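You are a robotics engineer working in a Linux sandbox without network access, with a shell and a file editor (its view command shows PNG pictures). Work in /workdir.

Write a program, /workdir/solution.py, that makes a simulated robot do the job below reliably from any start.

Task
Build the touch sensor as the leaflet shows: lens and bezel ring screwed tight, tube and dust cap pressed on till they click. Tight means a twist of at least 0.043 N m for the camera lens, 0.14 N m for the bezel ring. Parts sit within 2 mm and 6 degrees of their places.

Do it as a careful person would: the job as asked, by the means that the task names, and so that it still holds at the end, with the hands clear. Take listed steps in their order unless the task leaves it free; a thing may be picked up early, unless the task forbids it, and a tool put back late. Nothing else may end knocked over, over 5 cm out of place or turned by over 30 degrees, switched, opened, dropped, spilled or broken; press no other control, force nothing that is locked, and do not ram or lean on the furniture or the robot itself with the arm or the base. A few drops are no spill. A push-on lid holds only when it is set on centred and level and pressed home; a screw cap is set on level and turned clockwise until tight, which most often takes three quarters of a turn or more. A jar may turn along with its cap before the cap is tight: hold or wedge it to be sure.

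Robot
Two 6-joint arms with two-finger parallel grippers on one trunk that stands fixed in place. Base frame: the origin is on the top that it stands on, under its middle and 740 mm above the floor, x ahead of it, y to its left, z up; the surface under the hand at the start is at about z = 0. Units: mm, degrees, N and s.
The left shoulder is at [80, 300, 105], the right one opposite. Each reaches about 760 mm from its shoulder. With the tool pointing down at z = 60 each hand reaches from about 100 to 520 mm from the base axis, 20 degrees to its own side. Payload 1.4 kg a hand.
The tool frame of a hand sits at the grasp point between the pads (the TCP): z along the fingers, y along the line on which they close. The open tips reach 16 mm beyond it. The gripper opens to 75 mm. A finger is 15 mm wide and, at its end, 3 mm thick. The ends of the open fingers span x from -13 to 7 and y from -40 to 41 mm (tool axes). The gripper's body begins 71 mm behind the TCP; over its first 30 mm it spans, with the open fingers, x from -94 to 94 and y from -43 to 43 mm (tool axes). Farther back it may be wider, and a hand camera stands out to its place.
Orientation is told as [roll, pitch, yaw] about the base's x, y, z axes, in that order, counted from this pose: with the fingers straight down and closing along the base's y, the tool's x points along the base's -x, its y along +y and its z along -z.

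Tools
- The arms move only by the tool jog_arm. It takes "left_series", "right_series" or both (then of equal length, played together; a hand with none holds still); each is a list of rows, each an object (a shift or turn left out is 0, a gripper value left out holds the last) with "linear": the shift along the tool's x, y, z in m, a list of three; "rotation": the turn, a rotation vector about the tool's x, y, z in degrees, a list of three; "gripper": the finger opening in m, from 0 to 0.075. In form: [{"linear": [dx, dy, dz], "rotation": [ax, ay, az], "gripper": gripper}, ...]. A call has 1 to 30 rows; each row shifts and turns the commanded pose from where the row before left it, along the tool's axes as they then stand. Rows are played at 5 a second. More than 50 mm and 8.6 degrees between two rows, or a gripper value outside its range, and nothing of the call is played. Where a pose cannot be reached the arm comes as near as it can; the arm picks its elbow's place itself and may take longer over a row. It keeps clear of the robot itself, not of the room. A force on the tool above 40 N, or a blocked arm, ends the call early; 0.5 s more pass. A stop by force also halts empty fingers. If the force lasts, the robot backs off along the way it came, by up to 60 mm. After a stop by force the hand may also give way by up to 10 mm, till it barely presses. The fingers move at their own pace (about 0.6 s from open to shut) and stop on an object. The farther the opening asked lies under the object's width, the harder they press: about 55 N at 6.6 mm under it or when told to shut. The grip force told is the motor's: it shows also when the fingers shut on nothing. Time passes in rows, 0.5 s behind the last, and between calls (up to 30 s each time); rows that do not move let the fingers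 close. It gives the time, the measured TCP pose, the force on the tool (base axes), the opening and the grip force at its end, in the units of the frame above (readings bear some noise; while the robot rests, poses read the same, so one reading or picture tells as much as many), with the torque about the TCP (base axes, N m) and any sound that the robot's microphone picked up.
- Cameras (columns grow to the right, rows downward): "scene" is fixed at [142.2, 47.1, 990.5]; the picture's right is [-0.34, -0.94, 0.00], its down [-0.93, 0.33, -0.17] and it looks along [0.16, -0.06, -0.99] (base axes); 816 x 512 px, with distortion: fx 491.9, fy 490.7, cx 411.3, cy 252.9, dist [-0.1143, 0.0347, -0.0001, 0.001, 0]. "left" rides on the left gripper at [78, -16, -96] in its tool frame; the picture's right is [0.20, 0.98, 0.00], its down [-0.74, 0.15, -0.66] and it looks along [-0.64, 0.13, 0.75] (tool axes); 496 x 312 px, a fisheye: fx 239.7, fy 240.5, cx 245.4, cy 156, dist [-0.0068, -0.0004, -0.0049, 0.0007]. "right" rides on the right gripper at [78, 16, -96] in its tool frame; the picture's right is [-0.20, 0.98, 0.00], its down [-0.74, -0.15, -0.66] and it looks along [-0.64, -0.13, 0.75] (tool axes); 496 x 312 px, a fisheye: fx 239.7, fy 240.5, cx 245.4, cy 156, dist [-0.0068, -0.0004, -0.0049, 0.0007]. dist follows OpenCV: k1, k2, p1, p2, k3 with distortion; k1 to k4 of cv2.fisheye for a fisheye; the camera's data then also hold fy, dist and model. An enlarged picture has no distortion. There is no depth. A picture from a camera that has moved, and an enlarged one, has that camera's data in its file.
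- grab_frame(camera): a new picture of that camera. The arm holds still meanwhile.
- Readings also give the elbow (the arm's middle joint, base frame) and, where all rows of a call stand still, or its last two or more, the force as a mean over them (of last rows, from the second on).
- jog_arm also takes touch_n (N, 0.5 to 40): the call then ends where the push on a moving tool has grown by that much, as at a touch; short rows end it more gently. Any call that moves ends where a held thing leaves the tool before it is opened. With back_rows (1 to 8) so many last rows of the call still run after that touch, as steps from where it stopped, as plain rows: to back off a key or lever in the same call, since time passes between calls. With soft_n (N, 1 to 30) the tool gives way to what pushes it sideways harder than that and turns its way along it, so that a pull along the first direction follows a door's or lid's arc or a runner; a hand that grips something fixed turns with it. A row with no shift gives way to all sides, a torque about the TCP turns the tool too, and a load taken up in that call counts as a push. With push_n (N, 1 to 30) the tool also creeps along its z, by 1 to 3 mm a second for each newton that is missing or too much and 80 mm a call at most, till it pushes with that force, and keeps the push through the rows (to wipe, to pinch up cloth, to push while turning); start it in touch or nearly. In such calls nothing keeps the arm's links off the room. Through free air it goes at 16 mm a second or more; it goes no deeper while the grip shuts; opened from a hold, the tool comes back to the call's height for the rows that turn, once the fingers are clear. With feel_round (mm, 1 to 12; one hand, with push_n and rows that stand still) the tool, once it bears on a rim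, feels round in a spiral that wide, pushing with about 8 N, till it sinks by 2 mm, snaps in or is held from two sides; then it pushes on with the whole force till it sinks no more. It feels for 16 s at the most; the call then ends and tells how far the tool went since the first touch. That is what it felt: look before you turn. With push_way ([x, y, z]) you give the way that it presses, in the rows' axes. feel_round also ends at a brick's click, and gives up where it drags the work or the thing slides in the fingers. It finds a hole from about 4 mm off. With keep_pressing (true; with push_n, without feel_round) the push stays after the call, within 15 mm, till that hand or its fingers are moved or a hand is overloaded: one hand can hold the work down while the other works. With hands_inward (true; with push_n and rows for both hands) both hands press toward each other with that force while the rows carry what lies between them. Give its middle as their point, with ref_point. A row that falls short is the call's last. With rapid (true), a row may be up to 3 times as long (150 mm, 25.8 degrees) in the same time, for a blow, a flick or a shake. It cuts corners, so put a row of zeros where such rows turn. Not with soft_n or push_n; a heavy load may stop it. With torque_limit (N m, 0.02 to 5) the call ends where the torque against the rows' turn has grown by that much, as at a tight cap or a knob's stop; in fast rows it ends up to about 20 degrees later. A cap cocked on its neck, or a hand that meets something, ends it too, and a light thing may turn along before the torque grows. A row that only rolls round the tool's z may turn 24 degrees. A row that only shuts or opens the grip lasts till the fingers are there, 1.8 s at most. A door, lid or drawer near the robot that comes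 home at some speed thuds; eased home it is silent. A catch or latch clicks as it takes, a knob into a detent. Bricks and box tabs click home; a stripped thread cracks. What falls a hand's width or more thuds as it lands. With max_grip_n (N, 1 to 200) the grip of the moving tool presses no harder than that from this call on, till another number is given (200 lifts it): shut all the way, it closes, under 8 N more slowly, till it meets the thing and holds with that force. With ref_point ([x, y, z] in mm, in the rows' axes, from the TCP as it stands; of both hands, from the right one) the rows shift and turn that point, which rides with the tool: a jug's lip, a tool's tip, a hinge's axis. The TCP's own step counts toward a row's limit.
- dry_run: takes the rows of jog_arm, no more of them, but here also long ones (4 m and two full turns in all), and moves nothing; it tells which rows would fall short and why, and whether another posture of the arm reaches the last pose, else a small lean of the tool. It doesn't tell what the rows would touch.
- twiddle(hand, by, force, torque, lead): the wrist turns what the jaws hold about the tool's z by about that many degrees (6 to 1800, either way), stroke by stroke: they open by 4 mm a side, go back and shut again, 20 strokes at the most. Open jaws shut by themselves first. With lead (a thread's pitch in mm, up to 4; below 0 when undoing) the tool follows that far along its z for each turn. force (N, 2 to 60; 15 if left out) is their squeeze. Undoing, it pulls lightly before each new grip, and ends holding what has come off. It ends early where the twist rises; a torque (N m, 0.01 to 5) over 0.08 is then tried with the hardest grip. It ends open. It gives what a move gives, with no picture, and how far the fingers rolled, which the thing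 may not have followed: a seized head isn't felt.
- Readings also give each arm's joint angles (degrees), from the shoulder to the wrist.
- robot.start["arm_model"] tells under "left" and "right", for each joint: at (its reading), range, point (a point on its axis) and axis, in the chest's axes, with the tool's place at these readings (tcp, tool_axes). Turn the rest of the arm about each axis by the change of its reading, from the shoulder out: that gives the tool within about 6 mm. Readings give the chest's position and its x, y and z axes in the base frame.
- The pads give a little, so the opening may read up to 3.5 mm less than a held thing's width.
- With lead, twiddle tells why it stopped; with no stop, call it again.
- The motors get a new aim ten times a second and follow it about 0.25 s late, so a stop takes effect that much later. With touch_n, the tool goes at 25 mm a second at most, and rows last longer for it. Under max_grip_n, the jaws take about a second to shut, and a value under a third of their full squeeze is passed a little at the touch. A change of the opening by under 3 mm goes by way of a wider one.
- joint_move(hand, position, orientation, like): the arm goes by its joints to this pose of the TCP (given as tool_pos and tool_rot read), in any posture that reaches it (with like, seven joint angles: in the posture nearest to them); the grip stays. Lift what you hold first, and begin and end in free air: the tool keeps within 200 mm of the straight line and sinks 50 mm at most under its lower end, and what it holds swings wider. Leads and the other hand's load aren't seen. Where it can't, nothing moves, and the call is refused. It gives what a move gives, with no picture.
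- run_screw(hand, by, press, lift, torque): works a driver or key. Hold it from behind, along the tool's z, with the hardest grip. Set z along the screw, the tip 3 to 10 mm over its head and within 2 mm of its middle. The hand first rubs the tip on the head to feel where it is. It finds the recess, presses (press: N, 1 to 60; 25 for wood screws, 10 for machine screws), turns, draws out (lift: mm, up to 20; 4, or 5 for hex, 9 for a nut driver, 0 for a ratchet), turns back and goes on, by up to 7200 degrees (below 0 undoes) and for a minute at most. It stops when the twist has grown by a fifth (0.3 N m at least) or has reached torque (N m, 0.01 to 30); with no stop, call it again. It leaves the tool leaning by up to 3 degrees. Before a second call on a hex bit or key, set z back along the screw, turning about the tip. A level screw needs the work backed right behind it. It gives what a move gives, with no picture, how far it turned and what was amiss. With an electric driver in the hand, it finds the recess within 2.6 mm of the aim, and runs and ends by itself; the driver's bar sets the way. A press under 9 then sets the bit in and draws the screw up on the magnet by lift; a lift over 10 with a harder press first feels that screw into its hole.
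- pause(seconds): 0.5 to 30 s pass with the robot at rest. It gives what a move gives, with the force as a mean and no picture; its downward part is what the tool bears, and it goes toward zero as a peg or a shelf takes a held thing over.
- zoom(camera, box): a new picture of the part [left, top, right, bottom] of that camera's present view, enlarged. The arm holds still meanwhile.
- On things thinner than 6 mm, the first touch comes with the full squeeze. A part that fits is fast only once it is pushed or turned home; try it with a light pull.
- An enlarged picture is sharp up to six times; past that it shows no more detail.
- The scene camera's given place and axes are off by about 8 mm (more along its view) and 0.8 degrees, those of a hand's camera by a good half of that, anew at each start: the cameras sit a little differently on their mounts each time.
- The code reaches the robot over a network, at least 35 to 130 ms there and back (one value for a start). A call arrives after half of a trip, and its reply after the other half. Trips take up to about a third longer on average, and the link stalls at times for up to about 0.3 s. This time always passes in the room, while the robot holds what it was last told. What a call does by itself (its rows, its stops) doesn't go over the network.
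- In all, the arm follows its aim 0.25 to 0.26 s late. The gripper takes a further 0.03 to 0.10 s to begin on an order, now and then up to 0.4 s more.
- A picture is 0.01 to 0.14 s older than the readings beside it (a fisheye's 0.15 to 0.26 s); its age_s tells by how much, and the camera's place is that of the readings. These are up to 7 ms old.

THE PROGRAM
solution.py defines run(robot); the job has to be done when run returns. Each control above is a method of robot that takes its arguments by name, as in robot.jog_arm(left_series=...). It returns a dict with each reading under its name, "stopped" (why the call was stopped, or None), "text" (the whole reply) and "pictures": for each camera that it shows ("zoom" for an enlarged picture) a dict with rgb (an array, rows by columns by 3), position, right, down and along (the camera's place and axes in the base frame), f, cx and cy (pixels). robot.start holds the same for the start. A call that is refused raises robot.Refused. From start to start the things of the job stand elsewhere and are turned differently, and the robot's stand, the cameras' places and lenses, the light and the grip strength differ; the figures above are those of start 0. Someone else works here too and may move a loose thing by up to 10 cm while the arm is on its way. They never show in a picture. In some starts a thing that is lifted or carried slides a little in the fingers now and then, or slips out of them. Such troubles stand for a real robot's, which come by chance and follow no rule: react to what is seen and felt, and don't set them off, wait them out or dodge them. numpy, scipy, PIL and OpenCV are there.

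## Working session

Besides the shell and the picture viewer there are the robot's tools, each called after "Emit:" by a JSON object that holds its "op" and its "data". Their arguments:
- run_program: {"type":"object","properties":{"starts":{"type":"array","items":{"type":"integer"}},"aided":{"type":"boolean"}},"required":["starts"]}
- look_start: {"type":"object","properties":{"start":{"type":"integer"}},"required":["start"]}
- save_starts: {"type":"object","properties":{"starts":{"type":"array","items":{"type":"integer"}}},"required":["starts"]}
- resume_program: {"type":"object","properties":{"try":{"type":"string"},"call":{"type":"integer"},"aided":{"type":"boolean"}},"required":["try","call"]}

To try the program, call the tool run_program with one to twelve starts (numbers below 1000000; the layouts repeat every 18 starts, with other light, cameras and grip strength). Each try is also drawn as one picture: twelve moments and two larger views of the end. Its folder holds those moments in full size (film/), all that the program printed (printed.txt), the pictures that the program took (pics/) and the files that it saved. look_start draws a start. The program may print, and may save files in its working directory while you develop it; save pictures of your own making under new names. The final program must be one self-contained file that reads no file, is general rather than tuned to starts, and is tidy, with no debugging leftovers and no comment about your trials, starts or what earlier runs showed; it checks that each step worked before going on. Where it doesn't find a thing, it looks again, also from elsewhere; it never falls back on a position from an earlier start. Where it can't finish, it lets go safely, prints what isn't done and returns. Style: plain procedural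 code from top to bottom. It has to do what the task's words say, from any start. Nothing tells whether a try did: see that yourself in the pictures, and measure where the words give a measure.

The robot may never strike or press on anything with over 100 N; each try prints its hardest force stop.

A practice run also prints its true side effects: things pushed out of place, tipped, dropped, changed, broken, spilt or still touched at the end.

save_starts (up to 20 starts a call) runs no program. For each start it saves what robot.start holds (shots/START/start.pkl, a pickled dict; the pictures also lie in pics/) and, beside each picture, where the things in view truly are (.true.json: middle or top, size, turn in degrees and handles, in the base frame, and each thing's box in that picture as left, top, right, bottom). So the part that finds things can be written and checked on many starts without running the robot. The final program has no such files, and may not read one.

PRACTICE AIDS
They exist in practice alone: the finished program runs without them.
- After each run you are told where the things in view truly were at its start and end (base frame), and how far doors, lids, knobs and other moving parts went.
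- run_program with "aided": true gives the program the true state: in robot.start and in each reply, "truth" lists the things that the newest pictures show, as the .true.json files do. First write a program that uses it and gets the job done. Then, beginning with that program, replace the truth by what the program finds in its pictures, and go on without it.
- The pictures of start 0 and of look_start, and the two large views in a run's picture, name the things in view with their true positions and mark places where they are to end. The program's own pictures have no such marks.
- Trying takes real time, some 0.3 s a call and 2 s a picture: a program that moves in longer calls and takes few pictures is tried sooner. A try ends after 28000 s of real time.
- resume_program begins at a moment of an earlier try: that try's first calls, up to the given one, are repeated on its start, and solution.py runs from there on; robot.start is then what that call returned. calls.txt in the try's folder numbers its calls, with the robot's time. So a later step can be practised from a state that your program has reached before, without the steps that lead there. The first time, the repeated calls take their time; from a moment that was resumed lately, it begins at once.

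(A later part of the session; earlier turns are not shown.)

```bash
cd /workdir; cat src/a_base.py src/b_arm.py
```

```text
"""Builds the touch sensor on its foot, part by part, guided by the cameras.

Lengths are in mm, angles in degrees, forces in N. A pose is a 4 x 4 matrix in the base frame.
"""
from types import SimpleNamespace

import cv2
import numpy as np

HANDS = ('left', 'right')
bot = SimpleNamespace()


class Trouble(Exception):
    """A step did not work out."""


# ---------------------------------------------------------------- poses

def turn(vector):
    """Rotation matrix of a rotation vector."""
    return cv2.Rodrigues(np.radians(np.asarray(vector, float)))[0]


def turn_vector(matrix):
    """Rotation vector of a rotation matrix."""
    skew = np.array([matrix[2, 1] - matrix[1, 2], matrix[0, 2] - matrix[2, 0], matrix[1, 0] - matrix[0, 1]]) / 2
    sine, cosine = np.linalg.norm(skew), (np.trace(matrix) - 1) / 2
    if sine < 1e-6 and cosine < 0:
        return np.degrees(cv2.Rodrigues(np.ascontiguousarray(matrix))[0].ravel())
    return np.degrees(skew * np.arctan2(sine, cosine) / max(sine, 1e-12))


def frame(position=(0, 0, 0), axes=np.eye(3)):
    pose = np.eye(4)
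    pose[:3, :3], pose[:3, 3] = axes, position
    return pose


def upright(position, yaw=0.0):
    return frame(position, turn([0, 0, yaw]))


def inverse(pose):
    return frame(-pose[:3, :3].T @ pose[:3, 3], pose[:3, :3].T)


def carry(pose, points):
    return np.asarray(points, float) @ pose[:3, :3].T + pose[:3, 3]


def nudged(pose, step):
    """The pose shifted by step[:3] and turned about its own origin by step[3:]."""
    return frame(pose[:3, 3] + step[:3], turn(step[3:]) @ pose[:3, :3])


def gap_between(start, goal):
    """The step that nudges start to goal."""
    return np.r_[goal[:3, 3] - start[:3, 3], turn_vector(goal[:3, :3] @ start[:3, :3].T)]


def squared_up(columns):
    u, _, vt = np.linalg.svd(np.array(columns, float).T)
    return u @ vt


def wrap(angle, period=360):
    return (angle + period / 2) % period - period / 2


def heading(vector):
    return np.degrees(np.arctan2(vector[1], vector[0]))


def along(angle):
    return np.array([np.cos(np.radians(angle)), np.sin(np.radians(angle)), 0])


def tilt_of(pose):
    return np.degrees(np.arccos(np.clip(pose[2, 2], -1, 1)))


def apart(a, b):
    return np.hypot(a[0] - b[0], a[1] - b[1])


# ---------------------------------------------------------------- arms

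DOWN = np.diag([-1.0, 1.0, -1.0])
JOINTS = [0, 1, 3, 4, 5, 6]
STIFFNESS = np.radians([80, 80, 80, 10, 10, 10])        # N m a degree
FRICTION = np.array([0.33, 1.0, 0.62, 0.55, 0.55, 0.55])   # degrees by which a sliding joint trails
SAG = np.array([0, -0.2, -0.1, 0, 0, 0])


def ask(control, **arguments):
    reply = getattr(bot.robot, control)(**arguments)
    if 'left_tool_pos' in reply:
        bot.reply = reply
    bot.sounds += str(reply.get('heard', ''))
    return reply


def new_arm(hand, start):
    told, chest = start['arm_model'][hand], np.array(start['chest position'])
    axes = np.array(told['axis'])[JOINTS]
    arm = SimpleNamespace(hand=hand, side=1 if hand == 'left' else -1,
                          at=np.array(told['at'])[JOINTS], limits=np.array(told['range'])[JOINTS],
                          points=np.array(told['point'])[JOINTS] + chest,
                          axes=axes / np.linalg.norm(axes, axis=1)[:, None],
                          tool=frame(told['tcp'] + chest, squared_up(told['tool_axes'])),
                          errors=np.zeros(17), sightings=[], anchors=[], in_step=False, parked=False,
                          holding=None, held=None)
    arm.base = arm.points[0]
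    arm.aim = joints(arm)
    arm.told_mount = inverse(read_pose(arm)) @ camera_pose(start['pictures'][hand])
    arm.mount = arm.told_mount
    return arm


def camera_pose(picture):
    return frame(picture['position'], squared_up([picture['right'], picture['down'], picture['along']]))


def read_pose(arm):
    roll, pitch, yaw = bot.reply[arm.hand + '_tool_rot']
    axes = turn([0, 0, yaw]) @ turn([0, pitch, 0]) @ turn([roll, 0, 0]) @ DOWN
    return frame(bot.reply[arm.hand + '_tool_pos'], axes)


def chain(arm, q):
    """Tool pose as the motors tell it, and its change with each joint (mm and degrees a degree)."""
    axes, shift = np.eye(3), np.zeros(3)
    spins, hubs = np.zeros((6, 3)), np.zeros((6, 3))
    for j in range(6):
        spins[j], hubs[j] = axes @ arm.axes[j], axes @ arm.points[j] + shift
        axes = axes @ turn(arm.axes[j] * (q[j] - arm.at[j]))
        shift = hubs[j] - axes @ arm.points[j]
    pose = frame(shift, axes) @ arm.tool
    return pose, np.vstack([np.radians(np.cross(spins, pose[:3, 3] - hubs)).T, spins.T])


def bending(q):
    """How far the shoulder and the elbow give under the arm's weight, by the unit of their two errors."""
    upper, fore = np.sin(np.radians(q[1])), np.sin(np.radians(q[1] + q[2]))
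    return np.array([[0, upper + fore - 1.3, 0, 0, 0, 0], [0, 0, fore - 0.9, 0, 0, 0]]).T


def true_chain(arm, q):
    """As chain, but with the errors of this arm that the pictures have brought out."""
    pose, rates = chain(arm, q + arm.errors[:6] + bending(q) @ arm.errors[12:14])
    tool = pose @ frame(arm.errors[6:9], turn(arm.errors[9:12]))
    return frame(arm.errors[14:]) @ tool, rates_at(rates, tool[:3, 3] - pose[:3, 3])


def rates_at(rates, lever):
    return np.vstack([rates[:3] + np.radians(np.cross(rates[3:].T, lever)).T, rates[3:]])


def solve(arm, goal, q=None, model=true_chain):
    """Joint angles for a tool pose, or None where there are none."""
    if q is None:
        azimuth = heading(goal[:3, 3] - arm.base)
        twist = wrap(heading(goal[:3, 1]) - 90 - azimuth)
        q = [azimuth * arm.axes[0, 2], 25, 80, 75, 90, twist * np.sign(arm.axes[5, 2])]
    q, weight = np.array(q, float), np.array([1, 1, 1, 3, 3, 3])
    for _ in range(40):
        pose, rates = model(arm, q)
        miss, rates = gap_between(pose, goal) * weight, rates * weight[:, None]
        if np.abs(miss).max() < 2e-3:
            return q
        step = np.linalg.solve(rates.T @ rates + 1e-3 * np.eye(6), rates.T @ miss)
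        q += step * min(1, 20 / np.abs(step).max())
    return None


def allowed(arm, q, margin=2.0):
    return q is not None and np.all(q > arm.limits[:, 0] + margin) and np.all(q < arm.limits[:, 1] - margin)


def joints(arm, pose=None):
    rough = np.array(bot.reply[arm.hand + '_joint angles'])[JOINTS]
    fine = solve(arm, read_pose(arm) if pose is None else pose, rough, chain)
    return rough if fine is None else fine


def tool_pose(arm):
    return true_chain(arm, joints(arm))[0]


def grip_width(arm):
    return bot.reply[arm.hand + '_grip_width']


def row_between(arm, start, end):
    step = inverse(chain(arm, start)[0]) @ chain(arm, end)[0]
    return {'linear': (step[:3, 3] / 1000).tolist(), 'rotation': turn_vector(step[:3, :3]).tolist()}


def size_of(row):
    """How many rows of the greatest length a row amounts to."""
    return max(np.linalg.norm(row['linear']) / 0.045, np.linalg.norm(row['rotation']) / 8.2)


def fell_short(reply):
    return any('out of reach' in key or 'fall short' in key for key in reply)


def passable(arm, path):
    """Whether the arm could go through these joint angles without meeting its limits or the robot."""
    stations = [arm.aim] + list(path[::-(len(path) // 30 + 1)][::-1])
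    rows = [row_between(arm, start, end) for start, end in zip(stations, stations[1:])]
    try:
        return not fell_short(ask('dry_run', **{arm.hand + '_series': rows}))
    except bot.robot.Refused:
        return False


def play(arm, path, rest=0, **options):
    """Leads the motors' aim through joint angles. Tells whether the whole way was played."""
    stations = [arm.aim]
    for q in list(path) + [path[-1]] * rest:
        parts = int(size_of(row_between(arm, stations[-1], q))) + 1
        stations += list(np.linspace(stations[-1], q, parts + 1)[1:])
    for first in range(0, len(stations) - 1, 30):
        leg = stations[first:first + 31]
        rows = [row_between(arm, start, end) for start, end in zip(leg, leg[1:])]
        reply = ask('jog_arm', **{arm.hand + '_series': rows}, **options)
        arm.aim = leg[-1]
        cut_short = reply['stopped'] or fell_short(reply)
        if cut_short:
            lose_step(arm)
        if arm.holding and not grips(arm, arm.holding):
            raise Trouble(f'the {arm.holding} has slipped out')
        if cut_short:
            return False
    return True


def follow(arm, path, rest=0):
    if not play(arm, path, rest):
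        raise Trouble(bot.reply['stopped'] or 'a move fell short')


def grips(arm, name):
    return -5 < grip_width(arm) - WIDTH[name] < 3


def lose_step(arm):
    arm.aim, arm.in_step = joints(arm), False


def regain_step(arm):
    """In free air, sets the motors' aim to a known pose again."""
    if arm.in_step:
        return
    hand, q = arm.hand, joints(arm)
    try:
        ask('joint_move', hand=hand, position=bot.reply[hand + '_tool_pos'],
            orientation=bot.reply[hand + '_tool_rot'], like=bot.reply[hand + '_joint angles'])
        arm.aim, arm.in_step = q, True
    except bot.robot.Refused:
        pass


def set_fingers(arm, opening, squeeze=None):
    limit = {} if squeeze is None else {'max_grip_n': squeeze}
    ask('jog_arm', **{arm.hand + '_series': [{'gripper': opening / 1000}]}, **limit)


def with_lead(start, path):
    """The path with each joint's aim so far ahead as its friction will make it trail."""
    led, way, last = [], np.zeros(6), start
    for q in path:
        way = np.clip(way + (q - last) / 0.15, -1, 1)
        led.append(q + SAG + way * FRICTION)
        last = q
    return led


def eased(count):
    return (1 - np.cos(np.pi * np.arange(1, count + 1) / count)) / 2


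def postures(arm, poses):
    """Joint angles for each tool pose. Where one is too far or high, the fingers lean outward as little as needed."""
    path, lean = [], 0
    for pose in poses:
        for lean in range(max(0, lean - 4), 61, 2):
            swing = turn(-lean * along(heading(pose[:3, 3] - arm.base) + 90))
            q = solve(arm, frame(pose[:3, 3], swing @ pose[:3, :3]), path[-1] if path else None)
            if allowed(arm, q):
                break
        else:
            raise Trouble('a pose is out of reach')
        path.append(q)
    return path


def glide(arm, goal, pace=20, rest=2):
    """Moves the tool along a straight line, by about pace mm a row."""
    here = tool_pose(arm)
    step = gap_between(here, goal)
    count = int(1.5 * max(np.linalg.norm(step[:3]) / pace, np.linalg.norm(step[3:]) / 7.5)) + 1
    follow(arm, with_lead(joints(arm), postures(arm, [nudged(here, step * share) for share in eased(count)])), rest)


def raised(pose, rise):
    return frame((0, 0, rise)) @ pose


def bearing(arm, goal, point, force):
    """The motors' aim that holds the tool at goal with a force on a point."""
    q = solve(arm, goal, joints(arm))
    if q is None:
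        raise Trouble('a pose is out of reach')
    rates = rates_at(true_chain(arm, q)[1], point - goal[:3, 3])
    return q + SAG + np.degrees(rates[:3].T @ force) / 1000 / STIFFNESS


def ramp(arm, aim, rows):
    follow(arm, np.linspace(arm.aim, aim, rows + 1)[1:])


def relax(arm, rows=1):
    """Aims the motors where the arm is, so that it neither presses nor creeps."""
    ramp(arm, joints(arm) + SAG, rows)


def settle(arm, goal, tip=(0, 0, 0), sideways=0.4, vertical=1.0, angular=0.6, tries=14):
    """Works the joints against their friction till a point of the tool is where the goal pose has it."""
    tip, push, last = frame(tip), np.zeros(6), None
    slack = np.array([sideways, sideways, vertical, angular, angular, angular])
    for _ in range(tries):
        q = joints(arm)
        pose, rates = true_chain(arm, q)
        miss = gap_between(pose @ tip, goal @ tip) / slack
        if max(np.hypot(*miss[:2]), np.abs(miss[2:]).max()) < 1:
            break
        rates = rates_at(rates, pose[:3, :3] @ tip[:3, 3]) / slack[:, None]
        step = np.linalg.solve(rates.T @ rates + np.eye(6), rates.T @ miss)
        if last is not None:
            stuck = (np.abs(step) > 0.1) & (step * last > 0) & (np.abs(step) > 0.7 * np.abs(last))
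            push = np.where(step * last > 0, push + 0.1 * stuck * np.sign(step), 0)
        last = step
        follow(arm, [q + step + SAG + FRICTION * np.clip(step / 0.06, -1, 1) + push])
    relax(arm)
    trace('settled', _, gap_between(tool_pose(arm) @ tip, goal @ tip))


def in_reach(arm, *poses):
    return all(allowed(arm, solve(arm, pose), 3) for pose in poses)
```

```bash
cd /workdir; cat src/c_fit.py src/d_shapes.py src/e_find.py
```

```text
# ---------------------------------------------------------------- fitting a shape's edges to pictures

RAY_STEPS = np.r_[np.arange(0.7, 10, 0.7), np.arange(10, 100, 2.0)].astype(np.float32)


def edge_field(rgb, blur):
    """Products of the picture's slopes, from which the strength of an edge in any direction follows."""
    tone = rgb.astype(np.float32)
    tone = cv2.GaussianBlur(3 * tone - 2 * tone.mean(2, keepdims=True), (0, 0), blur)
    level = cv2.blur(cv2.dilate(rgb.mean(2, dtype=np.float32), np.ones((int(4 * blur + 5),) * 2)), (3, 3)) + 12
    gx, gy = (cv2.Sobel(tone, cv2.CV_32F, a, 1 - a) * (blur / 6 / level[..., None]) for a in (1, 0))
    return np.dstack([(gx * gx).mean(2), (2 * gx * gy).mean(2), (gy * gy).mean(2)])


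def make_view(picture, pose):
    return SimpleNamespace(rgb=picture['rgb'], pose=pose, f=picture['f'],
                           centre=np.array([picture['cx'], picture['cy']]), screens=[],
                           sharp=edge_field(picture['rgb'], 1.0), soft=edge_field(picture['rgb'], 3.0))


def project(view, points):
    local = (points - view.pose[:3, 3]) @ view.pose[:3, :3]
    return view.f * local[..., :2] / np.maximum(local[..., 2:], 1) + view.centre


def in_picture(view, pixels):
    height, width = view.rgb.shape[:2]
    return (pixels.min(-1) > 3) & (pixels[..., 0] < width - 4) & (pixels[..., 1] < height - 4)


def sample(image, pixels):
    flat = pixels.reshape(-1, 2).astype(np.float32)
    grid = np.pad(flat, ((0, 1024 - len(flat) % 1024), (0, 0))).reshape(-1, 1024, 2)
    values = cv2.remap(image, grid, None, cv2.INTER_LINEAR).reshape((-1,) + image.shape[2:])
    return values[:len(flat)].reshape(pixels.shape[:-1] + image.shape[2:])


def edge_strength(field, pixels, normals):
    g, nx, ny = sample(field, pixels), normals[..., 0], normals[..., 1]
    return np.sqrt(np.maximum(0, g[..., 0] * nx ** 2 + g[..., 1] * (nx * ny) + g[..., 2] * ny ** 2))


def saturate(strength):
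    return strength / (strength + 0.03)


def pixels_and_normals(view, points, tangents):
    pixels = project(view, points)
    run = project(view, points + 0.05 * tangents) - pixels
    run /= np.linalg.norm(run, axis=-1, keepdims=True) + 1e-12
    return pixels, np.stack([run[..., 1], -run[..., 0]], -1)


def outline(shape, eye, spacing):
    """Points and tangents on a shape's edges, in its own frame.

    rings: (radius, z, x); lines: two ends; walls: (radius, z0, z1, x), the two sides of a cylinder seen from eye.
    """
    points, tangents = [], []
    for radius, z, x in shape.get('rings', ()):
        angle = np.linspace(0, 2 * np.pi, max(12, int(2 * np.pi * radius / spacing)), endpoint=False)
        points.append(np.c_[x + radius * np.cos(angle), radius * np.sin(angle), z + 0 * angle])
        tangents.append(np.c_[-np.sin(angle), np.cos(angle), 0 * angle])
    lines = list(shape.get('lines', ()))
    for radius, z0, z1, x in shape.get('walls', ()):
        spread = np.degrees(np.arccos(min(1, radius / (apart(eye, (x, 0)) + 1e-9))))
        for side in (spread, -spread):
            foot = radius * along(heading(eye - (x, 0, 0)) + side)
            lines.append((foot + (x, 0, z0), foot + (x, 0, z1)))
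    for a, b in np.array(lines, float):
        length = np.linalg.norm(b - a)
        count = max(2, int(length / spacing))
        points.append(a + (np.arange(count)[:, None] + 0.5) / count * (b - a))
        tangents.append(np.tile((b - a) / length, (count, 1)))
    return np.vstack(points), np.vstack(tangents)


def inside(shape, points, margin):
    """Which points lie in a shape's solids.

    tubes: (inner, outer, z0, z1, x); boxes: (half x, half y, z0, z1); fingers: their opening.
    """
    x, y, z = points[..., 0], points[..., 1], points[..., 2]
    hit, radial = np.zeros(x.shape, bool), np.hypot(x, y)
    for inner, outer, z0, z1, x0 in shape.get('tubes', ()):
        r = np.hypot(x - x0, y) if x0 else radial
        hit |= (r > (inner - margin if inner else -1)) & (r < outer + margin) & (z > z0 - margin) & (z < z1 + margin)
    for half_x, half_y, z0, z1 in shape.get('boxes', ()):
        hit |= (np.abs(x) < half_x + margin) & (np.abs(y) < half_y + margin) & (z > z0 - margin) & (z < z1 + margin)
    if 'fingers' in shape:
        out, back = np.abs(y) - shape['fingers'] / 2, 16 - z
        hit |= ((out > -margin) & (out < np.maximum(3 + 0.2 * back, 0.45 * back - 5) + margin) & (back > -margin)
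                & (x < 5.3 + margin) & (x > -5.5 - 0.92 * back - margin))
        hit |= (x < 5.3) & (z < -45 - 0.6 * np.maximum(x + 50, 0))
    return hit


def visible_edges(view, shape, pose, screens=(), spacing=1.2):
    """The part of the outline that neither the shape itself nor one of the screens (shape, pose) hides."""
    eye = carry(inverse(pose), view.pose[:3, 3])
    points, tangents = outline(shape, eye, spacing)
    for other, place, margin in [(shape, pose, -0.2)] + [(*screen, 1.0) for screen in screens]:
        into = inverse(place) @ pose
        starts = carry(into, points).astype(np.float32)
        rays = (carry(into, eye) - starts).astype(np.float32)
        rays /= np.linalg.norm(rays, axis=1, keepdims=True)
        steps = RAY_STEPS if margin < 0 else RAY_STEPS[3:]
        free = ~inside(other, starts[:, None] + steps[:, None] * rays[:, None], margin).any(1)
        points, tangents = points[free], tangents[free]
    return points, tangents


def match_edges(view, points, tangents, reach):
    """For each point the nearby edge: its offset along the normal, its weight, and the normal."""
    pixels, normals = pixels_and_normals(view, points, tangents)
    offsets = np.arange(-reach - 1, reach + 1.5)
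    profile = edge_strength(view.sharp, pixels[:, None] + offsets[:, None] * normals[:, None], normals[:, None])
    middle = profile[:, 1:-1]
    peaks = (middle >= profile[:, :-2]) & (middle > profile[:, 2:])
    merit = peaks * np.sqrt(middle) * np.exp(-(offsets[1:-1] / reach) ** 2)
    rows, best = np.arange(len(pixels)), merit.argmax(1) + 1
    before, peak, after = profile[rows, best - 1], profile[rows, best], profile[rows, best + 1]
    found = (merit.max(1) > 0) & in_picture(view, pixels)
    offset = offsets[best] + 0.5 * (before - after) / np.minimum(before - 2 * peak + after, -1e-9)
    return np.where(found, offset, 0), found * saturate(peak) ** 2, normals


def pixel_rates(view, points, normals, origin):
    """How far each point moves along its normal with a step of the pose."""
    local = (points - view.pose[:3, 3]) @ view.pose[:3, :3]
    depth = local[:, 2:]
    shift = view.f / depth * np.c_[normals, -(normals * local[:, :2]).sum(1, keepdims=True) / depth]
    shift = shift @ view.pose[:3, :3].T
    return np.c_[shift, np.radians(np.cross(points - origin, shift))]


def refine(views, shape, pose, expected, doubt, screens=(), reaches=(10, 8, 6, 4, 3, 3, 2, 2)):
    """Pulls a shape's pose onto the edges in the views. doubt: how far it may lie from the expected pose."""
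    stiffness = 1 / np.array(doubt, float) ** 2
    for index, reach in enumerate(reaches):
        if index % 5 == 0:
            edges = [visible_edges(view, shape, pose, screens) for view in views]
        rates, offsets, weights = [], [], []
        for view, (points, tangents) in zip(views, edges):
            points = carry(pose, points)
            offset, weight, normals = match_edges(view, points, tangents @ pose[:3, :3].T, reach)
            rates.append(pixel_rates(view, points, normals, pose[:3, 3]))
            offsets.append(offset)
            weights.append(weight)
        rates, offsets, weights = np.vstack(rates), np.concatenate(offsets), np.concatenate(weights)
        pull, step = stiffness * gap_between(pose, expected), np.zeros(6)
        for _ in range(4):
            trust = weights / (reach * (1 + ((offsets - rates @ step) / (0.25 * reach)) ** 2)) ** 2
            step = np.linalg.solve(rates.T @ (rates * trust[:, None]) + np.diag(stiffness),
                                   rates.T @ (trust * offsets) + pull)
        pose = nudged(pose, step)
    shown = sum(in_picture(view, project(view, carry(pose, points))).sum() for view, (points, _) in zip(views, edges))
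    agreement = (np.sqrt(weights) / (1 + (offsets - rates @ step) ** 2)).sum() / max(shown, 30)
    return pose, agreement


def rough_places(view, shape, pose, span, depth, screens=()):
    """Likely places of a shape within span across the line of sight and depth along it, each after its merit."""
    points, tangents = visible_edges(view, shape, pose, screens)
    stride = len(points) // 250 + 1
    points, tangents = carry(pose, points[::stride]), tangents[::stride] @ pose[:3, :3].T
    if not len(points):
        return []
    normals = pixels_and_normals(view, points, tangents)[1]
    sight = points.mean(0) - view.pose[:3, 3]
    distance = np.linalg.norm(sight)
    pitch = max(4 * distance / view.f, span / 22)
    across = np.arange(-int(span / pitch), int(span / pitch) + 1) * pitch
    slides = np.stack(np.meshgrid(across, across), -1)
    places = []
    for further in np.linspace(-depth, depth, 2 * int(np.ceil(depth / (0.035 * distance))) + 1):
        shift = sight / distance * further
        pixels = project(view, points + shift)
        scale = view.f / (distance + further)
        merit = saturate(edge_strength(view.soft, pixels + slides[:, :, None] * scale, normals)).mean(-1)
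        tops = np.argwhere((merit == cv2.dilate(merit, np.ones((3, 3)))) & (merit > 0.8 * merit.max()))
        places += [(merit[i, j], frame(shift + view.pose[:3, :2] @ slides[i, j]) @ pose) for i, j in tops]
    return places


def best_few(candidates, count):
    return sorted(candidates, key=lambda candidate: -candidate[0])[:count]


def fit(views, shape, expected, span, depth, swing, screens=(), yaws=(0,), count=3):
    """Finds a shape near its expected pose. Gives the pose and how well its edges agree (0 to 1)."""
    doubt = [max(span, depth)] * 3 + [swing, swing, swing + 2]
    starts = [place for yaw in yaws
              for place in rough_places(views[0], shape, expected @ upright((0, 0, 0), yaw), span, depth, screens)]
    found = [refine(views, shape, start, frame(expected[:3, 3], start[:3, :3]), doubt, screens)
             for _, start in best_few(starts, count)]
    return max(found, key=lambda pair: pair[1], default=(expected, 0.0))


# ---------------------------------------------------------------- the parts

def polygon(corners, z):
    return [((*corners[i - 1], z), (*corners[i], z)) for i in range(len(corners))]


def rectangle(half_x, half_y, z, x=0, y=0):
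    return polygon([(x + half_x * a, y + half_y * b) for a, b in ((1, 1), (-1, 1), (-1, -1), (1, -1))], z)


def lathe(rings, walls, tubes):
    return dict(rings=[(*ring, 0) for ring in rings], walls=[(*wall, 0) for wall in walls],
                tubes=[(*tube, 0) for tube in tubes])


def finger_edges(opening, eye):
    lines = []
    for side in (1, -1):
        edges = [((5, 3.08, 14), (5.09, 7.53, -11.5)), ((5.31, 9.44, -16.5), (5.23, 16.18, -32.5)),
                 ((5, 0, 15.5), (5, 2.2, 16.05))]
        if side * eye[1] < opening / 2 - 2:
            edges += [((5, 0, 15.5), (-3.9, 0, 15.9)), ((-8.75, -0.29, 12.5), (-31.42, 0.73, -12.5))]
        lines += list((np.array(edges) + (0, opening / 2, 0)) * (1, side, 1))
    return dict(lines=lines)


SHAPES = {
    'foot': dict(
        lines=rectangle(51.74, 41.7, 11.47) + rectangle(51.88, 41.7, 1.2),
        rings=[(21.35, 12, 0), (21.1, 16.6, 0), (20.19, 17.8, 0), (3.64, 12, 36.18), (4, 17.8, 13.04),
               (4, 17.8, -13.04), (4, 21.6, 13.04), (4, 21.6, -13.04), (1.48, 30, 13.04), (0.81, 30, -13.04)],
        walls=[(2.55, 23, 27.5, 13.04), (1.87, 23, 27.5, -13.04), (4, 18.5, 21.5, 13.04), (4, 18.5, 21.5, -13.04)],
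        boxes=[(51.74, 41.7, 1.2, 11.47)],
        tubes=[(0, 21.1, 2, 16.6, 0), (0, 20.19, 2, 17.8, 0), (0, 4, 2, 21.6, 13.04), (0, 4, 2, 21.6, -13.04),
               (0, 2.55, 2, 28.5, 13.04), (0, 1.87, 2, 28.5, -13.04)]),
    'board': dict(
        lines=[line for z in (0, 2.15) for line in polygon(
            [(x * s, y * s) for s in (1, -1) for x, y in ((18.25, -6), (18.25, 6), (15.55, 10), (-15.55, 10))], z)]
        + rectangle(7.3, 7.94, 15.5) + rectangle(7.4, 7.85, 2.15)
        + [((x, y, 8), (x, y, 15)) for x in (7.3, -7.3) for y in (7.94, -7.94)]
        + rectangle(3.05, 2.3, 3.14, 12.06, -6.93) + rectangle(2.76, 1.77, 3, -12.27, 6.74),
        rings=[(2.95, 2.15, 13.09), (2.24, 2.15, -13.09), (5.34, 14.42, 0)],
        boxes=[(18.25, 6, 0, 2.15), (15.55, 10, 0, 2.15), (7.3, 7.85, 0, 14.1)], tubes=[(6.6, 7.3, 0, 15.5, 0)]),
    'lens': lathe([(10.03, 7.7), (10.03, 18.57), (7.02, 20), (5.96, 20)], [(10.03, 8.5, 18), (5.04, 1.5, 7)],
                  [(0, 10.03, 7.7, 18.57), (0, 7, 8, 20), (0, 5.04, 1, 8)]),
    'tube': lathe([(24.4, 0.6), (23.5, 48), (22.2, 48), (24.3, 47.15), (21.25, 47), (21.25, 0.6)],
                  [(24.4, 1, 36), (24.77, 39, 45)], [(22.2, 23.5, 0, 48), (21.25, 24.3, 0.6, 47)]),
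    'ring': lathe([(24.47, 13.75), (24.47, 5.3), (19.17, 13.75), (13.98, 8.75), (13.98, 0.55)], [(24.47, 6, 13)],
                  [(19.17, 24.47, 5.3, 13.75), (18.4, 20, 5, 12.5), (13.98, 19.8, 0.55, 8.75), (15, 21, 1.2, 8.4)]),
    'disc': lathe([(17.92, 13.1), (17.92, 1.05)], [(17.92, 2, 12)], [(0, 17.92, 1.05, 13.1)]),
    'dome': lathe([(21.39, 0.15), (21.39, 8.72), (20.5, 10), (15.96, 10)], [(21.39, 1, 8)],
                  [(0, 21.39, 0.15, 8.72), (0, 20.5, 0, 10), (0, 15.8, 0, 14), (0, 13.5, 0, 17), (0, 10, 0, 19.5)]),
    'bezel': lathe([(28.47, 0.33), (28.47, 25.35), (24.94, 32.86), (23.87, 34), (16.82, 34)],
                   [(28.47, 1, 22), (24.94, 27, 32)],
                   [(24.9, 28.47, 0.33, 25.35), (22, 24.94, 20, 32.86), (16.82, 23.87, 31, 34)]),
    'cap': lathe([(27.92, 0.23), (27.92, 19.34), (26.48, 21)], [(27.92, 1, 19)],
                 [(0, 27.92, 0.23, 19.34), (0, 26.48, 2, 21)]),
}
ORDER = ['board', 'lens', 'tube', 'ring', 'disc', 'dome', 'bezel', 'cap']
# Height of a part's underside over the foot's: where it first meets the build, and where it belongs.
ENTRY = dict(board=30, lens=38, tube=18, ring=60, disc=69, dome=78, bezel=69, cap=86.5)
SEAT = dict(board=22, lens=30.8, tube=12, ring=55, disc=64, dome=71.9, bezel=52.6, cap=78.5)
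# A screwed part first drops onto its thread: the height there, and the twist that it is given (N m).
THREADS = dict(lens=(34.3, 0.12), bezel=(57, 0.25))
SNAPS = ('tube', 'cap')
HEIGHT = dict(foot=30, board=16, lens=20, tube=48, ring=14, disc=14, dome=22, bezel=34, cap=21)
RADIUS = dict(foot=67, board=20, lens=10, tube=24.5, ring=24.5, disc=18, dome=21.5, bezel=28.5, cap=28)
# Where the fingers take a thing: its width there, and the height of the fingertips over its underside.
WIDTH = dict(foot=43, board=15.5, lens=20, tube=49, ring=49, disc=36, dome=43, bezel=57, cap=56)
TIPS = dict(foot=12.5, board=6.5, lens=10.5, tube=26, ring=7, disc=7.5, dome=3, bezel=11, cap=7)
# The yellow marks, which belong on the same side.
MARKS = dict(foot=(36.2, 0, 12), board=(12.1, -6.9, 3.2))


def lifted(shape, rise):
    lifts = dict(rings=(0, rise, 0), walls=(0, rise, rise, 0), tubes=(0, 0, rise, rise, 0),
                 boxes=(0, 0, rise, rise), lines=(0, 0, rise))
    return {kind: [np.add(item, lifts[kind]) for item in items] for kind, items in shape.items()}


def stack_shape(names):
    """The foot with these parts in their places."""
    shape = {kind: list(items) for kind, items in SHAPES['foot'].items()}
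    for name in names:
        for kind, items in lifted(SHAPES[name], SEAT[name]).items():
            shape[kind] += items
    return shape


def shape_of(name):
    return stack_shape(bot.done) if name == 'foot' else SHAPES[name]


def height_of(name):
    return max([HEIGHT[name]] + [SEAT[part] + HEIGHT[part] for part in bot.done if name == 'foot'])


# ---------------------------------------------------------------- spotting things in a wide picture

CELL = 2.0
TABLE = np.stack(np.meshgrid(np.arange(-220, 620, CELL), np.arange(-680, 680, CELL), indexing='ij'), -1)
# Seen from above: the height of a thing's face, its rim's radius, its colour and the band of radii that shows it.
FACES = dict(foot=(12, None, 'grey', 30, 39), board=(4, None, 'green', 7, 16), lens=(16, 10, 'stark', 0, 10),
             tube=(48, 23.5, 'dim', 0, 20), ring=(13, 24.5, 'white', 17, 23), disc=(13, 18, 'pale', 0, 15),
             dome=(14, None, 'red', 0, 12), bezel=(30, None, 'blue', 19, 27), cap=(21, 28, 'yellow', 0, 25))


def wide_pixels(picture, pose, points):
    """Where points appear in a picture that is not enlarged."""
    local = (points - pose[:3, 3]) @ pose[:3, :3]
    aside = np.linalg.norm(local[..., :2], axis=-1, keepdims=True) + 1e-9
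    angle, (k1, k2) = np.arctan2(aside, local[..., 2:]), picture['dist'][:2]
    spread = angle if picture['model'] == 'fisheye' else np.tan(np.minimum(angle, 1.2))
    spread = spread * (1 + k1 * spread ** 2 + k2 * spread ** 4)
    return local[..., :2] / aside * spread * (picture['f'], picture['fy']) + (picture['cx'], picture['cy'])


def table_pixels(picture, pose, height):
    points = np.dstack([TABLE, np.full(TABLE.shape[:2], height)])
    return wide_pixels(picture, pose, points).astype(np.float32)


def from_above(image, pixels):
    return cv2.remap(image, pixels, None, cv2.INTER_LINEAR, borderMode=cv2.BORDER_REPLICATE)


def within(image, pixels):
    return (pixels.min(-1) > 0) & (pixels[..., 0] < image.shape[1] - 1) & (pixels[..., 1] < image.shape[0] - 1)


def rising(value, low, high):
    return np.clip((value - low) / (high - low), 0, 1)


def tints(rgb):
    """Lightness, warmth and greenness, as logarithms."""
    red, green, blue = np.moveaxis(np.log(rgb.astype(np.float32) + 10), -1, 0)
    return np.stack([(red + green + blue) / 3, red - blue, green - (red + blue) / 2], -1)


def colour_shares(picture, pose):
    """How far each pixel has each of the colours, taking the mat as the measure of the light."""
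    tint, pixels = tints(cv2.GaussianBlur(picture['rgb'], (0, 0), 0.7)), table_pixels(picture, pose, 0)
    near = np.linalg.norm(TABLE - pose[:2, 3], axis=-1) < 2 * pose[2, 3]
    table = from_above(tint, pixels)[within(tint, pixels) & near]
    mat = np.median(table[np.abs(table[:, 1] - np.percentile(table[:, 1], 12)) < 0.06], axis=0)
    light, warm, green = np.moveaxis(tint - mat, -1, 0)
    plain = rising(np.abs(green), 0.2, 0.12) * rising(warm, 0.65, 0.5)
    is_mat = rising(np.abs(warm), 0.14, 0.08) * rising(np.abs(green), 0.1, 0.06) * rising(light, -0.9, -0.7)
    weight = cv2.blur(is_mat, (51, 51))
    light = light - cv2.blur(is_mat * light, (51, 51)) / (weight + 0.02)
    return dict(mat=is_mat * rising(np.abs(light), 0.45, 0.25),
                grey=plain * rising(warm, 0.08, 0.16) * rising(light, 0.4, 0.25),
                white=plain * rising(light, 0.15, 0.35), stark=plain * rising(np.abs(light), 0.05, 0.3),
                dim=plain * rising(light, 0.05, -0.1) * rising(warm, -0.3, -0.2),
                pale=plain * rising(warm, 0.02, 0.09) * rising(light, -0.03, 0.06),
                green=rising(green, 0.05, 0.17) * rising(warm, 0.9, 0.6),
                yellow=rising(green, 0.1, 0.25) * rising(warm, 0.6, 0.9),
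                red=rising(green, -0.22, -0.32) * rising(warm, 0.6, 0.9), blue=rising(warm, -0.15, -0.35))


def band_mean(image, inner, outer, weight=lambda angle: 1):
    steps = np.arange(-int(outer / CELL) - 1, int(outer / CELL) + 2) * CELL
    x, y = np.meshgrid(steps, steps)
    band = rising(np.hypot(x, y) - inner, -CELL, 0) * rising(outer - np.hypot(x, y), -CELL, 0)
    return cv2.filter2D(image, -1, band * weight(np.arctan2(y, x)) / band.sum())


def rim_share(rgb, radius):
    """How far a circle round each cell runs along edges."""
    field = edge_field(rgb, 0.8)
    field *= 1 / (field[..., :1] + field[..., 2:] + 0.03 ** 2)
    across = (lambda a: np.cos(2 * a), lambda a: np.sin(2 * a))
    return np.maximum(0, band_mean(field[..., 0] - field[..., 2], radius - 0.5, radius + 0.5, across[0])
                      + band_mean(field[..., 1].copy(), radius - 0.5, radius + 0.5, across[1]))


def likely_places(picture, pose, colours, name, count):
    """The best few places for a thing, by its colour, its rim and the mat round it, each after its merit."""
    height, rim, colour, inner, outer = FACES[name]
    pixels = table_pixels(picture, pose, height)
    merit = band_mean(from_above(colours[colour], pixels), inner, outer) * within(picture['rgb'], pixels)
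    merit *= 0.15 + band_mean(from_above(colours['mat'], pixels), RADIUS[name] + 6, RADIUS[name] + 16) ** 2
    if rim:
        merit *= 0.2 + rim_share(from_above(picture['rgb'], pixels), rim)
    places = []
    for _ in range(count):
        cell = np.unravel_index(merit.argmax(), merit.shape)
        places.append((merit[cell], upright((*TABLE[cell], 0))))
        merit[np.linalg.norm(TABLE - TABLE[cell], axis=-1) < RADIUS[name] + 10] = 0
    return places
```

```bash
cd /workdir; cat src/f_look.py src/g_travel.py
```

```text
# ---------------------------------------------------------------- looking closely

AGREES = 0.35
ERROR_DOUBT = np.array([1, 2, 2, 2.5, 2.5, 2.5, 3, 3, 3, 1, 1, 1, 0.7, 0.7, 20, 20, 2])


def enlarge(camera, pose, middle, radius):
    """An enlarged picture of what lies within radius of a point."""
    lens = bot.robot.start['pictures'][camera]
    height, width = lens['rgb'].shape[:2]
    u, v = np.clip(wide_pixels(lens, pose, middle), 20, (width - 20, height - 20))
    half = max(26 if camera in HANDS else 50, lens['f'] * np.arctan(radius / np.linalg.norm(middle - pose[:3, 3])))
    box = [max(0, u - half), max(0, v - half), min(width, u + half), min(height, v + half)]
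    return ask('zoom', camera=camera, box=[int(side) for side in box])['pictures']['zoom']


def hand_view(arm, middle, radius):
    """A close view by a hand's camera, with the arm's joints and the tool's pose as they were then."""
    picture = enlarge(arm.hand, tool_pose(arm) @ arm.mount, middle, radius)
    q = joints(arm, camera_pose(picture) @ inverse(arm.told_mount))
    tool = true_chain(arm, q)[0]
    view = make_view(picture, tool @ arm.mount)
    view.q, view.tool, view.screens = q, tool, [(dict(fingers=grip_width(arm)), tool)]
    return view


def view_of(arm, name, pose, span):
    height = height_of(name)
    return hand_view(arm, carry(pose, (0, 0, 0.45 * height)), 1.05 * RADIUS[name] + 0.15 * height + span)


def find_mount(arm):
    """Measures where the camera sits relative to the fingertips."""
    shifts = []
    for opening in (50, 62, 75):
        set_fingers(arm, opening)
        view = hand_view(arm, tool_pose(arm)[:3, 3], opening / 2 + 22)
        view.pose = arm.told_mount
        shape = finger_edges(opening, view.pose[:3, 3])
        found = [refine([view], shape, start, frame(), [6, 6, 6, 0.2, 0.2, 0.2])
                 for _, start in best_few(rough_places(view, shape, frame(), 12, 12), 6)]
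        shifts.append(gap_between(frame(), max(found, key=lambda pair: pair[1], default=(frame(), 0))[0]))
    arm.mount = inverse(nudged(frame(), np.median(shifts, axis=0))) @ arm.told_mount
    trace('mount', np.array(shifts)[:, :3].ravel())


def learn_errors(arm):
    """Finds the arm's errors that best put each sighted thing level on the table and in one place.

    An anchor is the place of a thing as the scene camera saw it, or None.
    """
    count, size = len(ERROR_DOUBT), len(ERROR_DOUBT) + 3 * len(arm.anchors)
    places = {}
    for round_ in range(4):
        normal = np.diag(np.r_[1 / ERROR_DOUBT ** 2, np.full(size - count, 1e-9)])
        right = np.r_[-arm.errors / ERROR_DOUBT ** 2, np.zeros(size - count)]
        for q, in_tool, index, doubt in arm.sightings:
            tool, rates = true_chain(arm, q)
            pose, slot = tool @ in_tool, count + 3 * index
            place = places.setdefault(index, np.r_[pose[:2, 3], heading(pose[:3, 0])])
            rates = np.hstack([rates, np.kron(np.eye(2), tool[:3, :3]), rates @ bending(q), np.eye(6, 3),
                               np.zeros((6, size - count))])
            rates = rates_at(rates, pose[:3, 3] - tool[:3, 3])
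            rates[[0, 1, 5], [slot, slot + 1, slot + 2]] = -1
            miss = np.r_[place[:2] - pose[:2, 3], -pose[2, 3], np.degrees(np.cross(pose[:3, 2], (0, 0, 1))[:2]),
                         wrap(place[2] - heading(pose[:3, 0]))]
            trust = 1 / doubt ** 2 / (1 + (round_ > 0) * np.sum((miss / doubt) ** 2) / 16)
            normal += rates.T @ (rates * trust[:, None])
            right += rates.T @ (miss * trust)
        for index, anchor in enumerate(arm.anchors):
            if anchor is not None and index in places:
                slots, miss = [count + 3 * index, count + 3 * index + 1], anchor - places[index][:2]
                trust = 1 / (25 + (round_ > 0) * miss @ miss / 4)
                normal[slots, slots] += trust
                right[slots] += trust * miss
        step = np.linalg.solve(normal, right)
        arm.errors = arm.errors + step[:count]
        for index in places:
            places[index] = places[index] + step[count + 3 * index:][:3]
    for other in bot.arms:
        if other is arm or not other.sightings:
            other.errors[14:16] = arm.errors[14:16]
            other.base = other.points[0] + other.errors[14:]


def take_note(arm, name, view, pose):
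    """Keeps a hand's sight of a thing, learns from it where the thing stands on the table, and gives its pose."""
    in_tool = inverse(view.tool) @ pose
    if not arm.sightings or (abs(pose[2, 3]) < (9 if len(arm.anchors) > 1 else 25) and tilt_of(pose) < 12):
        tilt = 0.4 if name == 'foot' else 1.2
        doubt = np.array([1, 1, 1.5, tilt, tilt, tilt if name in MARKS else 1e3])
        arm.sightings.append((view.q, in_tool, len(arm.anchors) - 1, doubt))
        learn_errors(arm)
    bot.places[name] = true_chain(arm, view.q)[0] @ in_tool
    return bot.places[name]


def marked_way_round(view, name, pose):
    """The pose, or the pose turned half round, whichever has the yellow mark in its place."""
    votes = []
    for side in (1, -1):
        spot = carry(pose, np.multiply(MARKS[name], (side, side, 1)))
        sight = view.pose[:3, 3] - spot
        ray = spot + RAY_STEPS[1:, None] * sight / np.linalg.norm(sight)
        hidden = any(inside(shape, carry(inverse(place), ray), 0).any()
                     for shape, place in [(shape_of(name), pose)] + view.screens)
        patch = spot + np.array([(x, y, 0) for x in (-1.5, 0, 1.5) for y in (-1.5, 0, 1.5)])
        _, warm, green = tints(sample(view.rgb, project(view, patch))).T
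        yellow = np.percentile(rising(warm, 0.3, 0.6) * rising(green, 0, 0.1), 70)
        votes.append(yellow if hidden else 2 * yellow - 0.5)
    trace('mark', name, np.array(votes))
    return pose if votes[0] >= votes[1] - 0.1 else pose @ upright((0, 0, 0), 180)


def recognise(view, name, near, span, depth, swing, yaw_doubt):
    """The pose of a thing that is thought to be near a pose, or None where the view does not show it there."""
    step = 4 if name == 'foot' else 10
    yaws = np.arange(-(yaw_doubt // step), yaw_doubt // step + 1) * step if name in MARKS else (0,)
    pose, agreement = fit([view], shape_of(name), near, span, depth, swing, view.screens, yaws, 3 + len(yaws) // 8)
    trace('recognise', name, span, gap_between(near, pose), agreement, keep=(view, shape_of(name), pose))
    if agreement < AGREES:
        return None
    return marked_way_round(view, name, pose) if name in MARKS else pose


def look_again(arm, name, span):
    """Measures a thing's pose afresh where it was just seen."""
    view = view_of(arm, name, bot.places[name], span)
    view.screens += held_screen(arm, view)
    pose = recognise(view, name, bot.places[name], span, span, 2, 0)
    if pose is None:
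        raise Trouble(f'the {name} is no longer where it was seen')
    return take_note(arm, name, view, pose)


def held_screen(arm, view):
    return [(SHAPES[arm.holding], view.tool @ arm.held)] if arm.holding else []


def places_to_try(arm, name):
    """Where a hand's camera may find a thing, with the doubt of its yaw: first as last known, then by its looks."""
    believed = bot.places.get(name)
    if believed is not None:
        yield believed, 10
    picture, camera = ask('grab_frame', camera=arm.hand)['pictures'][arm.hand], tool_pose(arm) @ arm.mount
    for merit, place in likely_places(picture, camera, colour_shares(picture, camera), name, 5):
        trace('candidate', name, place[:2, 3], merit)
        if merit > 0.08 and apart(place[:3, 3], camera[:3, 3]) < 300:
            yield place @ upright((0, 0, 0), 0 if believed is None else heading(believed[:3, 0])), 90


def locate(arm, name):
    """Looks for a thing with a hand's camera. Gives its pose, or None."""
    for place, yaw_doubt in places_to_try(arm, name):
        view = view_of(arm, name, place, 16)
        view.screens += held_screen(arm, view)
        pose = recognise(view, name, place, 14, 20, 3, yaw_doubt)
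        if pose is not None:
            anchor = bot.scene_places.get(name)
            if anchor is not None and apart(anchor, pose[:3, 3]) > (30 if arm.sightings else 60):
                anchor = bot.scene_places[name] = None
            arm.anchors.append(anchor)
            return take_note(arm, name, view, pose)
    return None


# ---------------------------------------------------------------- the map of the table, and ways over it

PLAN = TABLE[::2, ::2]
TALL, LOW = 80, 28      # the heights taken for large and for small things that are not known


def distances(point):
    return np.linalg.norm(PLAN - point[:2], axis=-1)


def footprint(name, pose, margin=0):
    if name != 'foot':
        return distances(pose[:3, 3]) < RADIUS[name] + margin
    local = (PLAN - pose[:2, 3]) @ turn([0, 0, heading(pose[:3, 0])])[:2, :2]
    return np.all(np.abs(local) < (52 + margin, 42 + margin), axis=-1)


def height_map(without=None):
    """How high things stand on the table. Whatever has not been seen to be bare mat counts as an obstacle."""
    bare = cv2.morphologyEx(cv2.medianBlur(bot.mat.astype(np.uint8), 3), cv2.MORPH_OPEN, np.ones((4, 4)))
    _, blobs, sizes, _ = cv2.connectedComponentsWithStats(1 - bare)
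    small = sizes[blobs, cv2.CC_STAT_AREA] < (70 / (2 * CELL)) ** 2
    robot = (distances(np.zeros(2)) < 75) | np.any([distances(arm.base) < 135 for arm in bot.arms], axis=0)
    heights = np.where(small | robot, LOW, TALL) * (1.0 - bare)
    for name, pose in bot.places.items():
        if name == 'foot' != without:
            heights = np.maximum(heights, 12 * footprint(name, pose))
            heights = np.maximum(heights, height_of(name) * (distances(pose[:3, 3]) < 29))
        elif name != without:
            heights = np.maximum(heights, (pose[2, 3] + HEIGHT[name]) * footprint(name, pose))
    return heights


def stance(arm, pose):
    """A tool pose as its distance and direction from the arm's base, its height, its twist and its tilt."""
    azimuth, yaw = heading(pose[:3, 3] - arm.base), heading(pose[:3, 1]) - 90
    tilt = turn_vector(turn([0, 0, -yaw]) @ pose[:3, :3] @ DOWN)
    return np.r_[apart(pose[:3, 3], arm.base), azimuth, pose[2, 3], wrap(yaw - azimuth), tilt]


def pose_at(arm, distance, azimuth, height, twist=0, *tilt):
    return frame((*(arm.base + distance * along(azimuth))[:2], height),
                 turn([0, 0, azimuth + twist]) @ turn(tilt or (0, 0, 0)) @ DOWN)


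def safe_heights(arm, spots):
    """The heights of the TCP at which the hand, with what it holds, clears the things round these spots."""
    if arm.holding:
        below, floor, radius = arm.held[2, 3] + (30 if arm.holding == 'foot' else 16), 22, RADIUS[arm.holding] + 30
    else:
        below, floor, radius = 16 + 20, 52, 65
    heights = height_map()
    return np.array([heights[distances(spot) < max(radius, 55)].max(initial=floor) + below for spot in spots])


def paced(stances):
    """The line through these stances in steps of one row, starting and ending gently."""
    steps = np.abs(np.diff(stances, axis=0))
    yaw_steps = np.abs(np.diff(stances[:, 1] + stances[:, 3]))
    rows = np.max([np.hypot(steps[:, 0], np.radians(steps[:, 1]) * stances[1:, 0]) / 36, steps[:, 2] / 26,
                   steps[:, 3:].max(1) / 8, yaw_steps / 7.5], axis=0)
    rows = np.r_[0, np.cumsum(rows + 1e-6)]
    if rows[-1] < 0.05:
        return []
    moments = eased(int(1.5 * rows[-1]) + 1) * rows[-1]
    return list(np.array([np.interp(moments, rows, column) for column in stances.T]).T)


def route(arm, goal, then=()):
    """Joint angles that lead up, over the things on the table and down to goal, or None where there is no way.

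    then: tool poses that must be in reach from there on.
    """
    start, end = stance(arm, tool_pose(arm)), stance(arm, goal)
    shares = np.linspace(0, 1, 25)
    for middle in (260, 200, 150, 330):
        way = start + shares[:, None] * (end - start)
        way[:, 0] += (middle - way[:, 0]) * min(1, abs(end[1] - start[1]) / 70) * np.sin(np.pi * shares)
        spots = np.array([pose_at(arm, *step)[:2, 3] for step in way])
        gone = np.r_[0, np.cumsum(np.linalg.norm(np.diff(spots, axis=0), axis=1))]
        needed = np.maximum(safe_heights(arm, spots), min(start[2], end[2]))
        needed[[0, -1]] = np.maximum(needed[[0, -1]], (start[2], end[2]))
        way[:, 2] = (needed - np.abs(gone[:, None] - gone)).max(1)
        steps = paced(np.array([start, way[0]])) + paced(way) + paced(np.array([way[-1], end])) + [end]
        try:
            path = postures(arm, [pose_at(arm, *step) for step in steps] + list(then))
        except Trouble:
            continue
        if passable(arm, path):
            return path[:len(steps)]
        if abs(end[1] - start[1]) < 15:
            break
    return None


def travel(arm, goal, path=None):
    """Takes a hand to a pose, with the other one out of its way."""
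    make_way_for(arm)
    regain_step(arm)
    path = path or route(arm, goal)
    if path is None:
        raise Trouble('there is no way to a pose')
    arm.parked = False
    follow(arm, with_lead(joints(arm), path), rest=2)


def park(arm, azimuth=70):
    """Swings an arm out to its own side."""
    regain_step(arm)
    for twist in (0, 60, -60):
        path = route(arm, pose_at(arm, 240, azimuth * arm.side, 130, twist))
        if path:
            arm.parked = play(arm, with_lead(joints(arm), path), rest=1)
            return


def make_way_for(working=None):
    for arm in bot.arms:
        if arm is not working and not arm.parked:
            park(arm)


# ---------------------------------------------------------------- searching

def scan_scene(picture, names):
    """Adds a picture of the scene camera to the map, and notes the places of those things that it shows."""
    camera = camera_pose(picture)
    colours, pixels = colour_shares(picture, camera), table_pixels(picture, camera, 0)
    bot.mat |= (from_above(colours['mat'], pixels) * within(picture['rgb'], pixels) > 0.6)[::2, ::2]
    for name in names:
        for merit, place in likely_places(picture, camera, colours, name, 4):
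            taken = any(apart(place[:3, 3], pose[:3, 3]) < 15 for other, pose in bot.places.items() if other != 'foot')
            trace('scene', name, place[:2, 3], merit, taken)
            if merit < 0.1 or taken:
                continue
            close = enlarge('scene', camera, carry(place, (0, 0, 10)), 90)
            view = make_view(close, camera_pose(close))
            pose = recognise(view, name, place, 12, 0, 0.5, 90)
            if pose is not None:
                sight = pose[:3, 3] - camera[:3, 3]
                spot, yaw = pose[:3, 3] - sight * pose[2, 3] / sight[2], heading(pose[:3, 0])
                bot.places[name], bot.scene_places[name] = upright(spot, yaw), spot[:2]
                for height in (0, HEIGHT[name] / 2, HEIGHT[name]):
                    bot.mat |= footprint(name, upright(spot - sight * height / sight[2], yaw), 7)
                break


def missing(names):
    return [name for name in names if name not in bot.places]


def search(names):
    """Finds things with the scene camera, with the arms in one place and another, and at last with the hands."""
    for azimuth in (70, 5):
        if missing(names):
            for arm in bot.arms:
                if azimuth != 70 or not arm.parked:
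                    park(arm, azimuth)
                    arm.parked &= azimuth == 70
            scan_scene(ask('grab_frame', camera='scene')['pictures']['scene'], missing(names))
    for arm in bot.arms:
        for azimuth, twist in ((55, -70), (0, -70), (0, 0), (-50, 0), (-50, -70), (20, 70)):
            goal = pose_at(arm, 215, azimuth * arm.side, 125, twist * arm.side)
            if missing(names) and route(arm, goal):
                travel(arm, goal)
                for name in missing(names):
                    locate(arm, name)
    if missing(names):
        raise Trouble('not found: ' + ', '.join(missing(names)))
```

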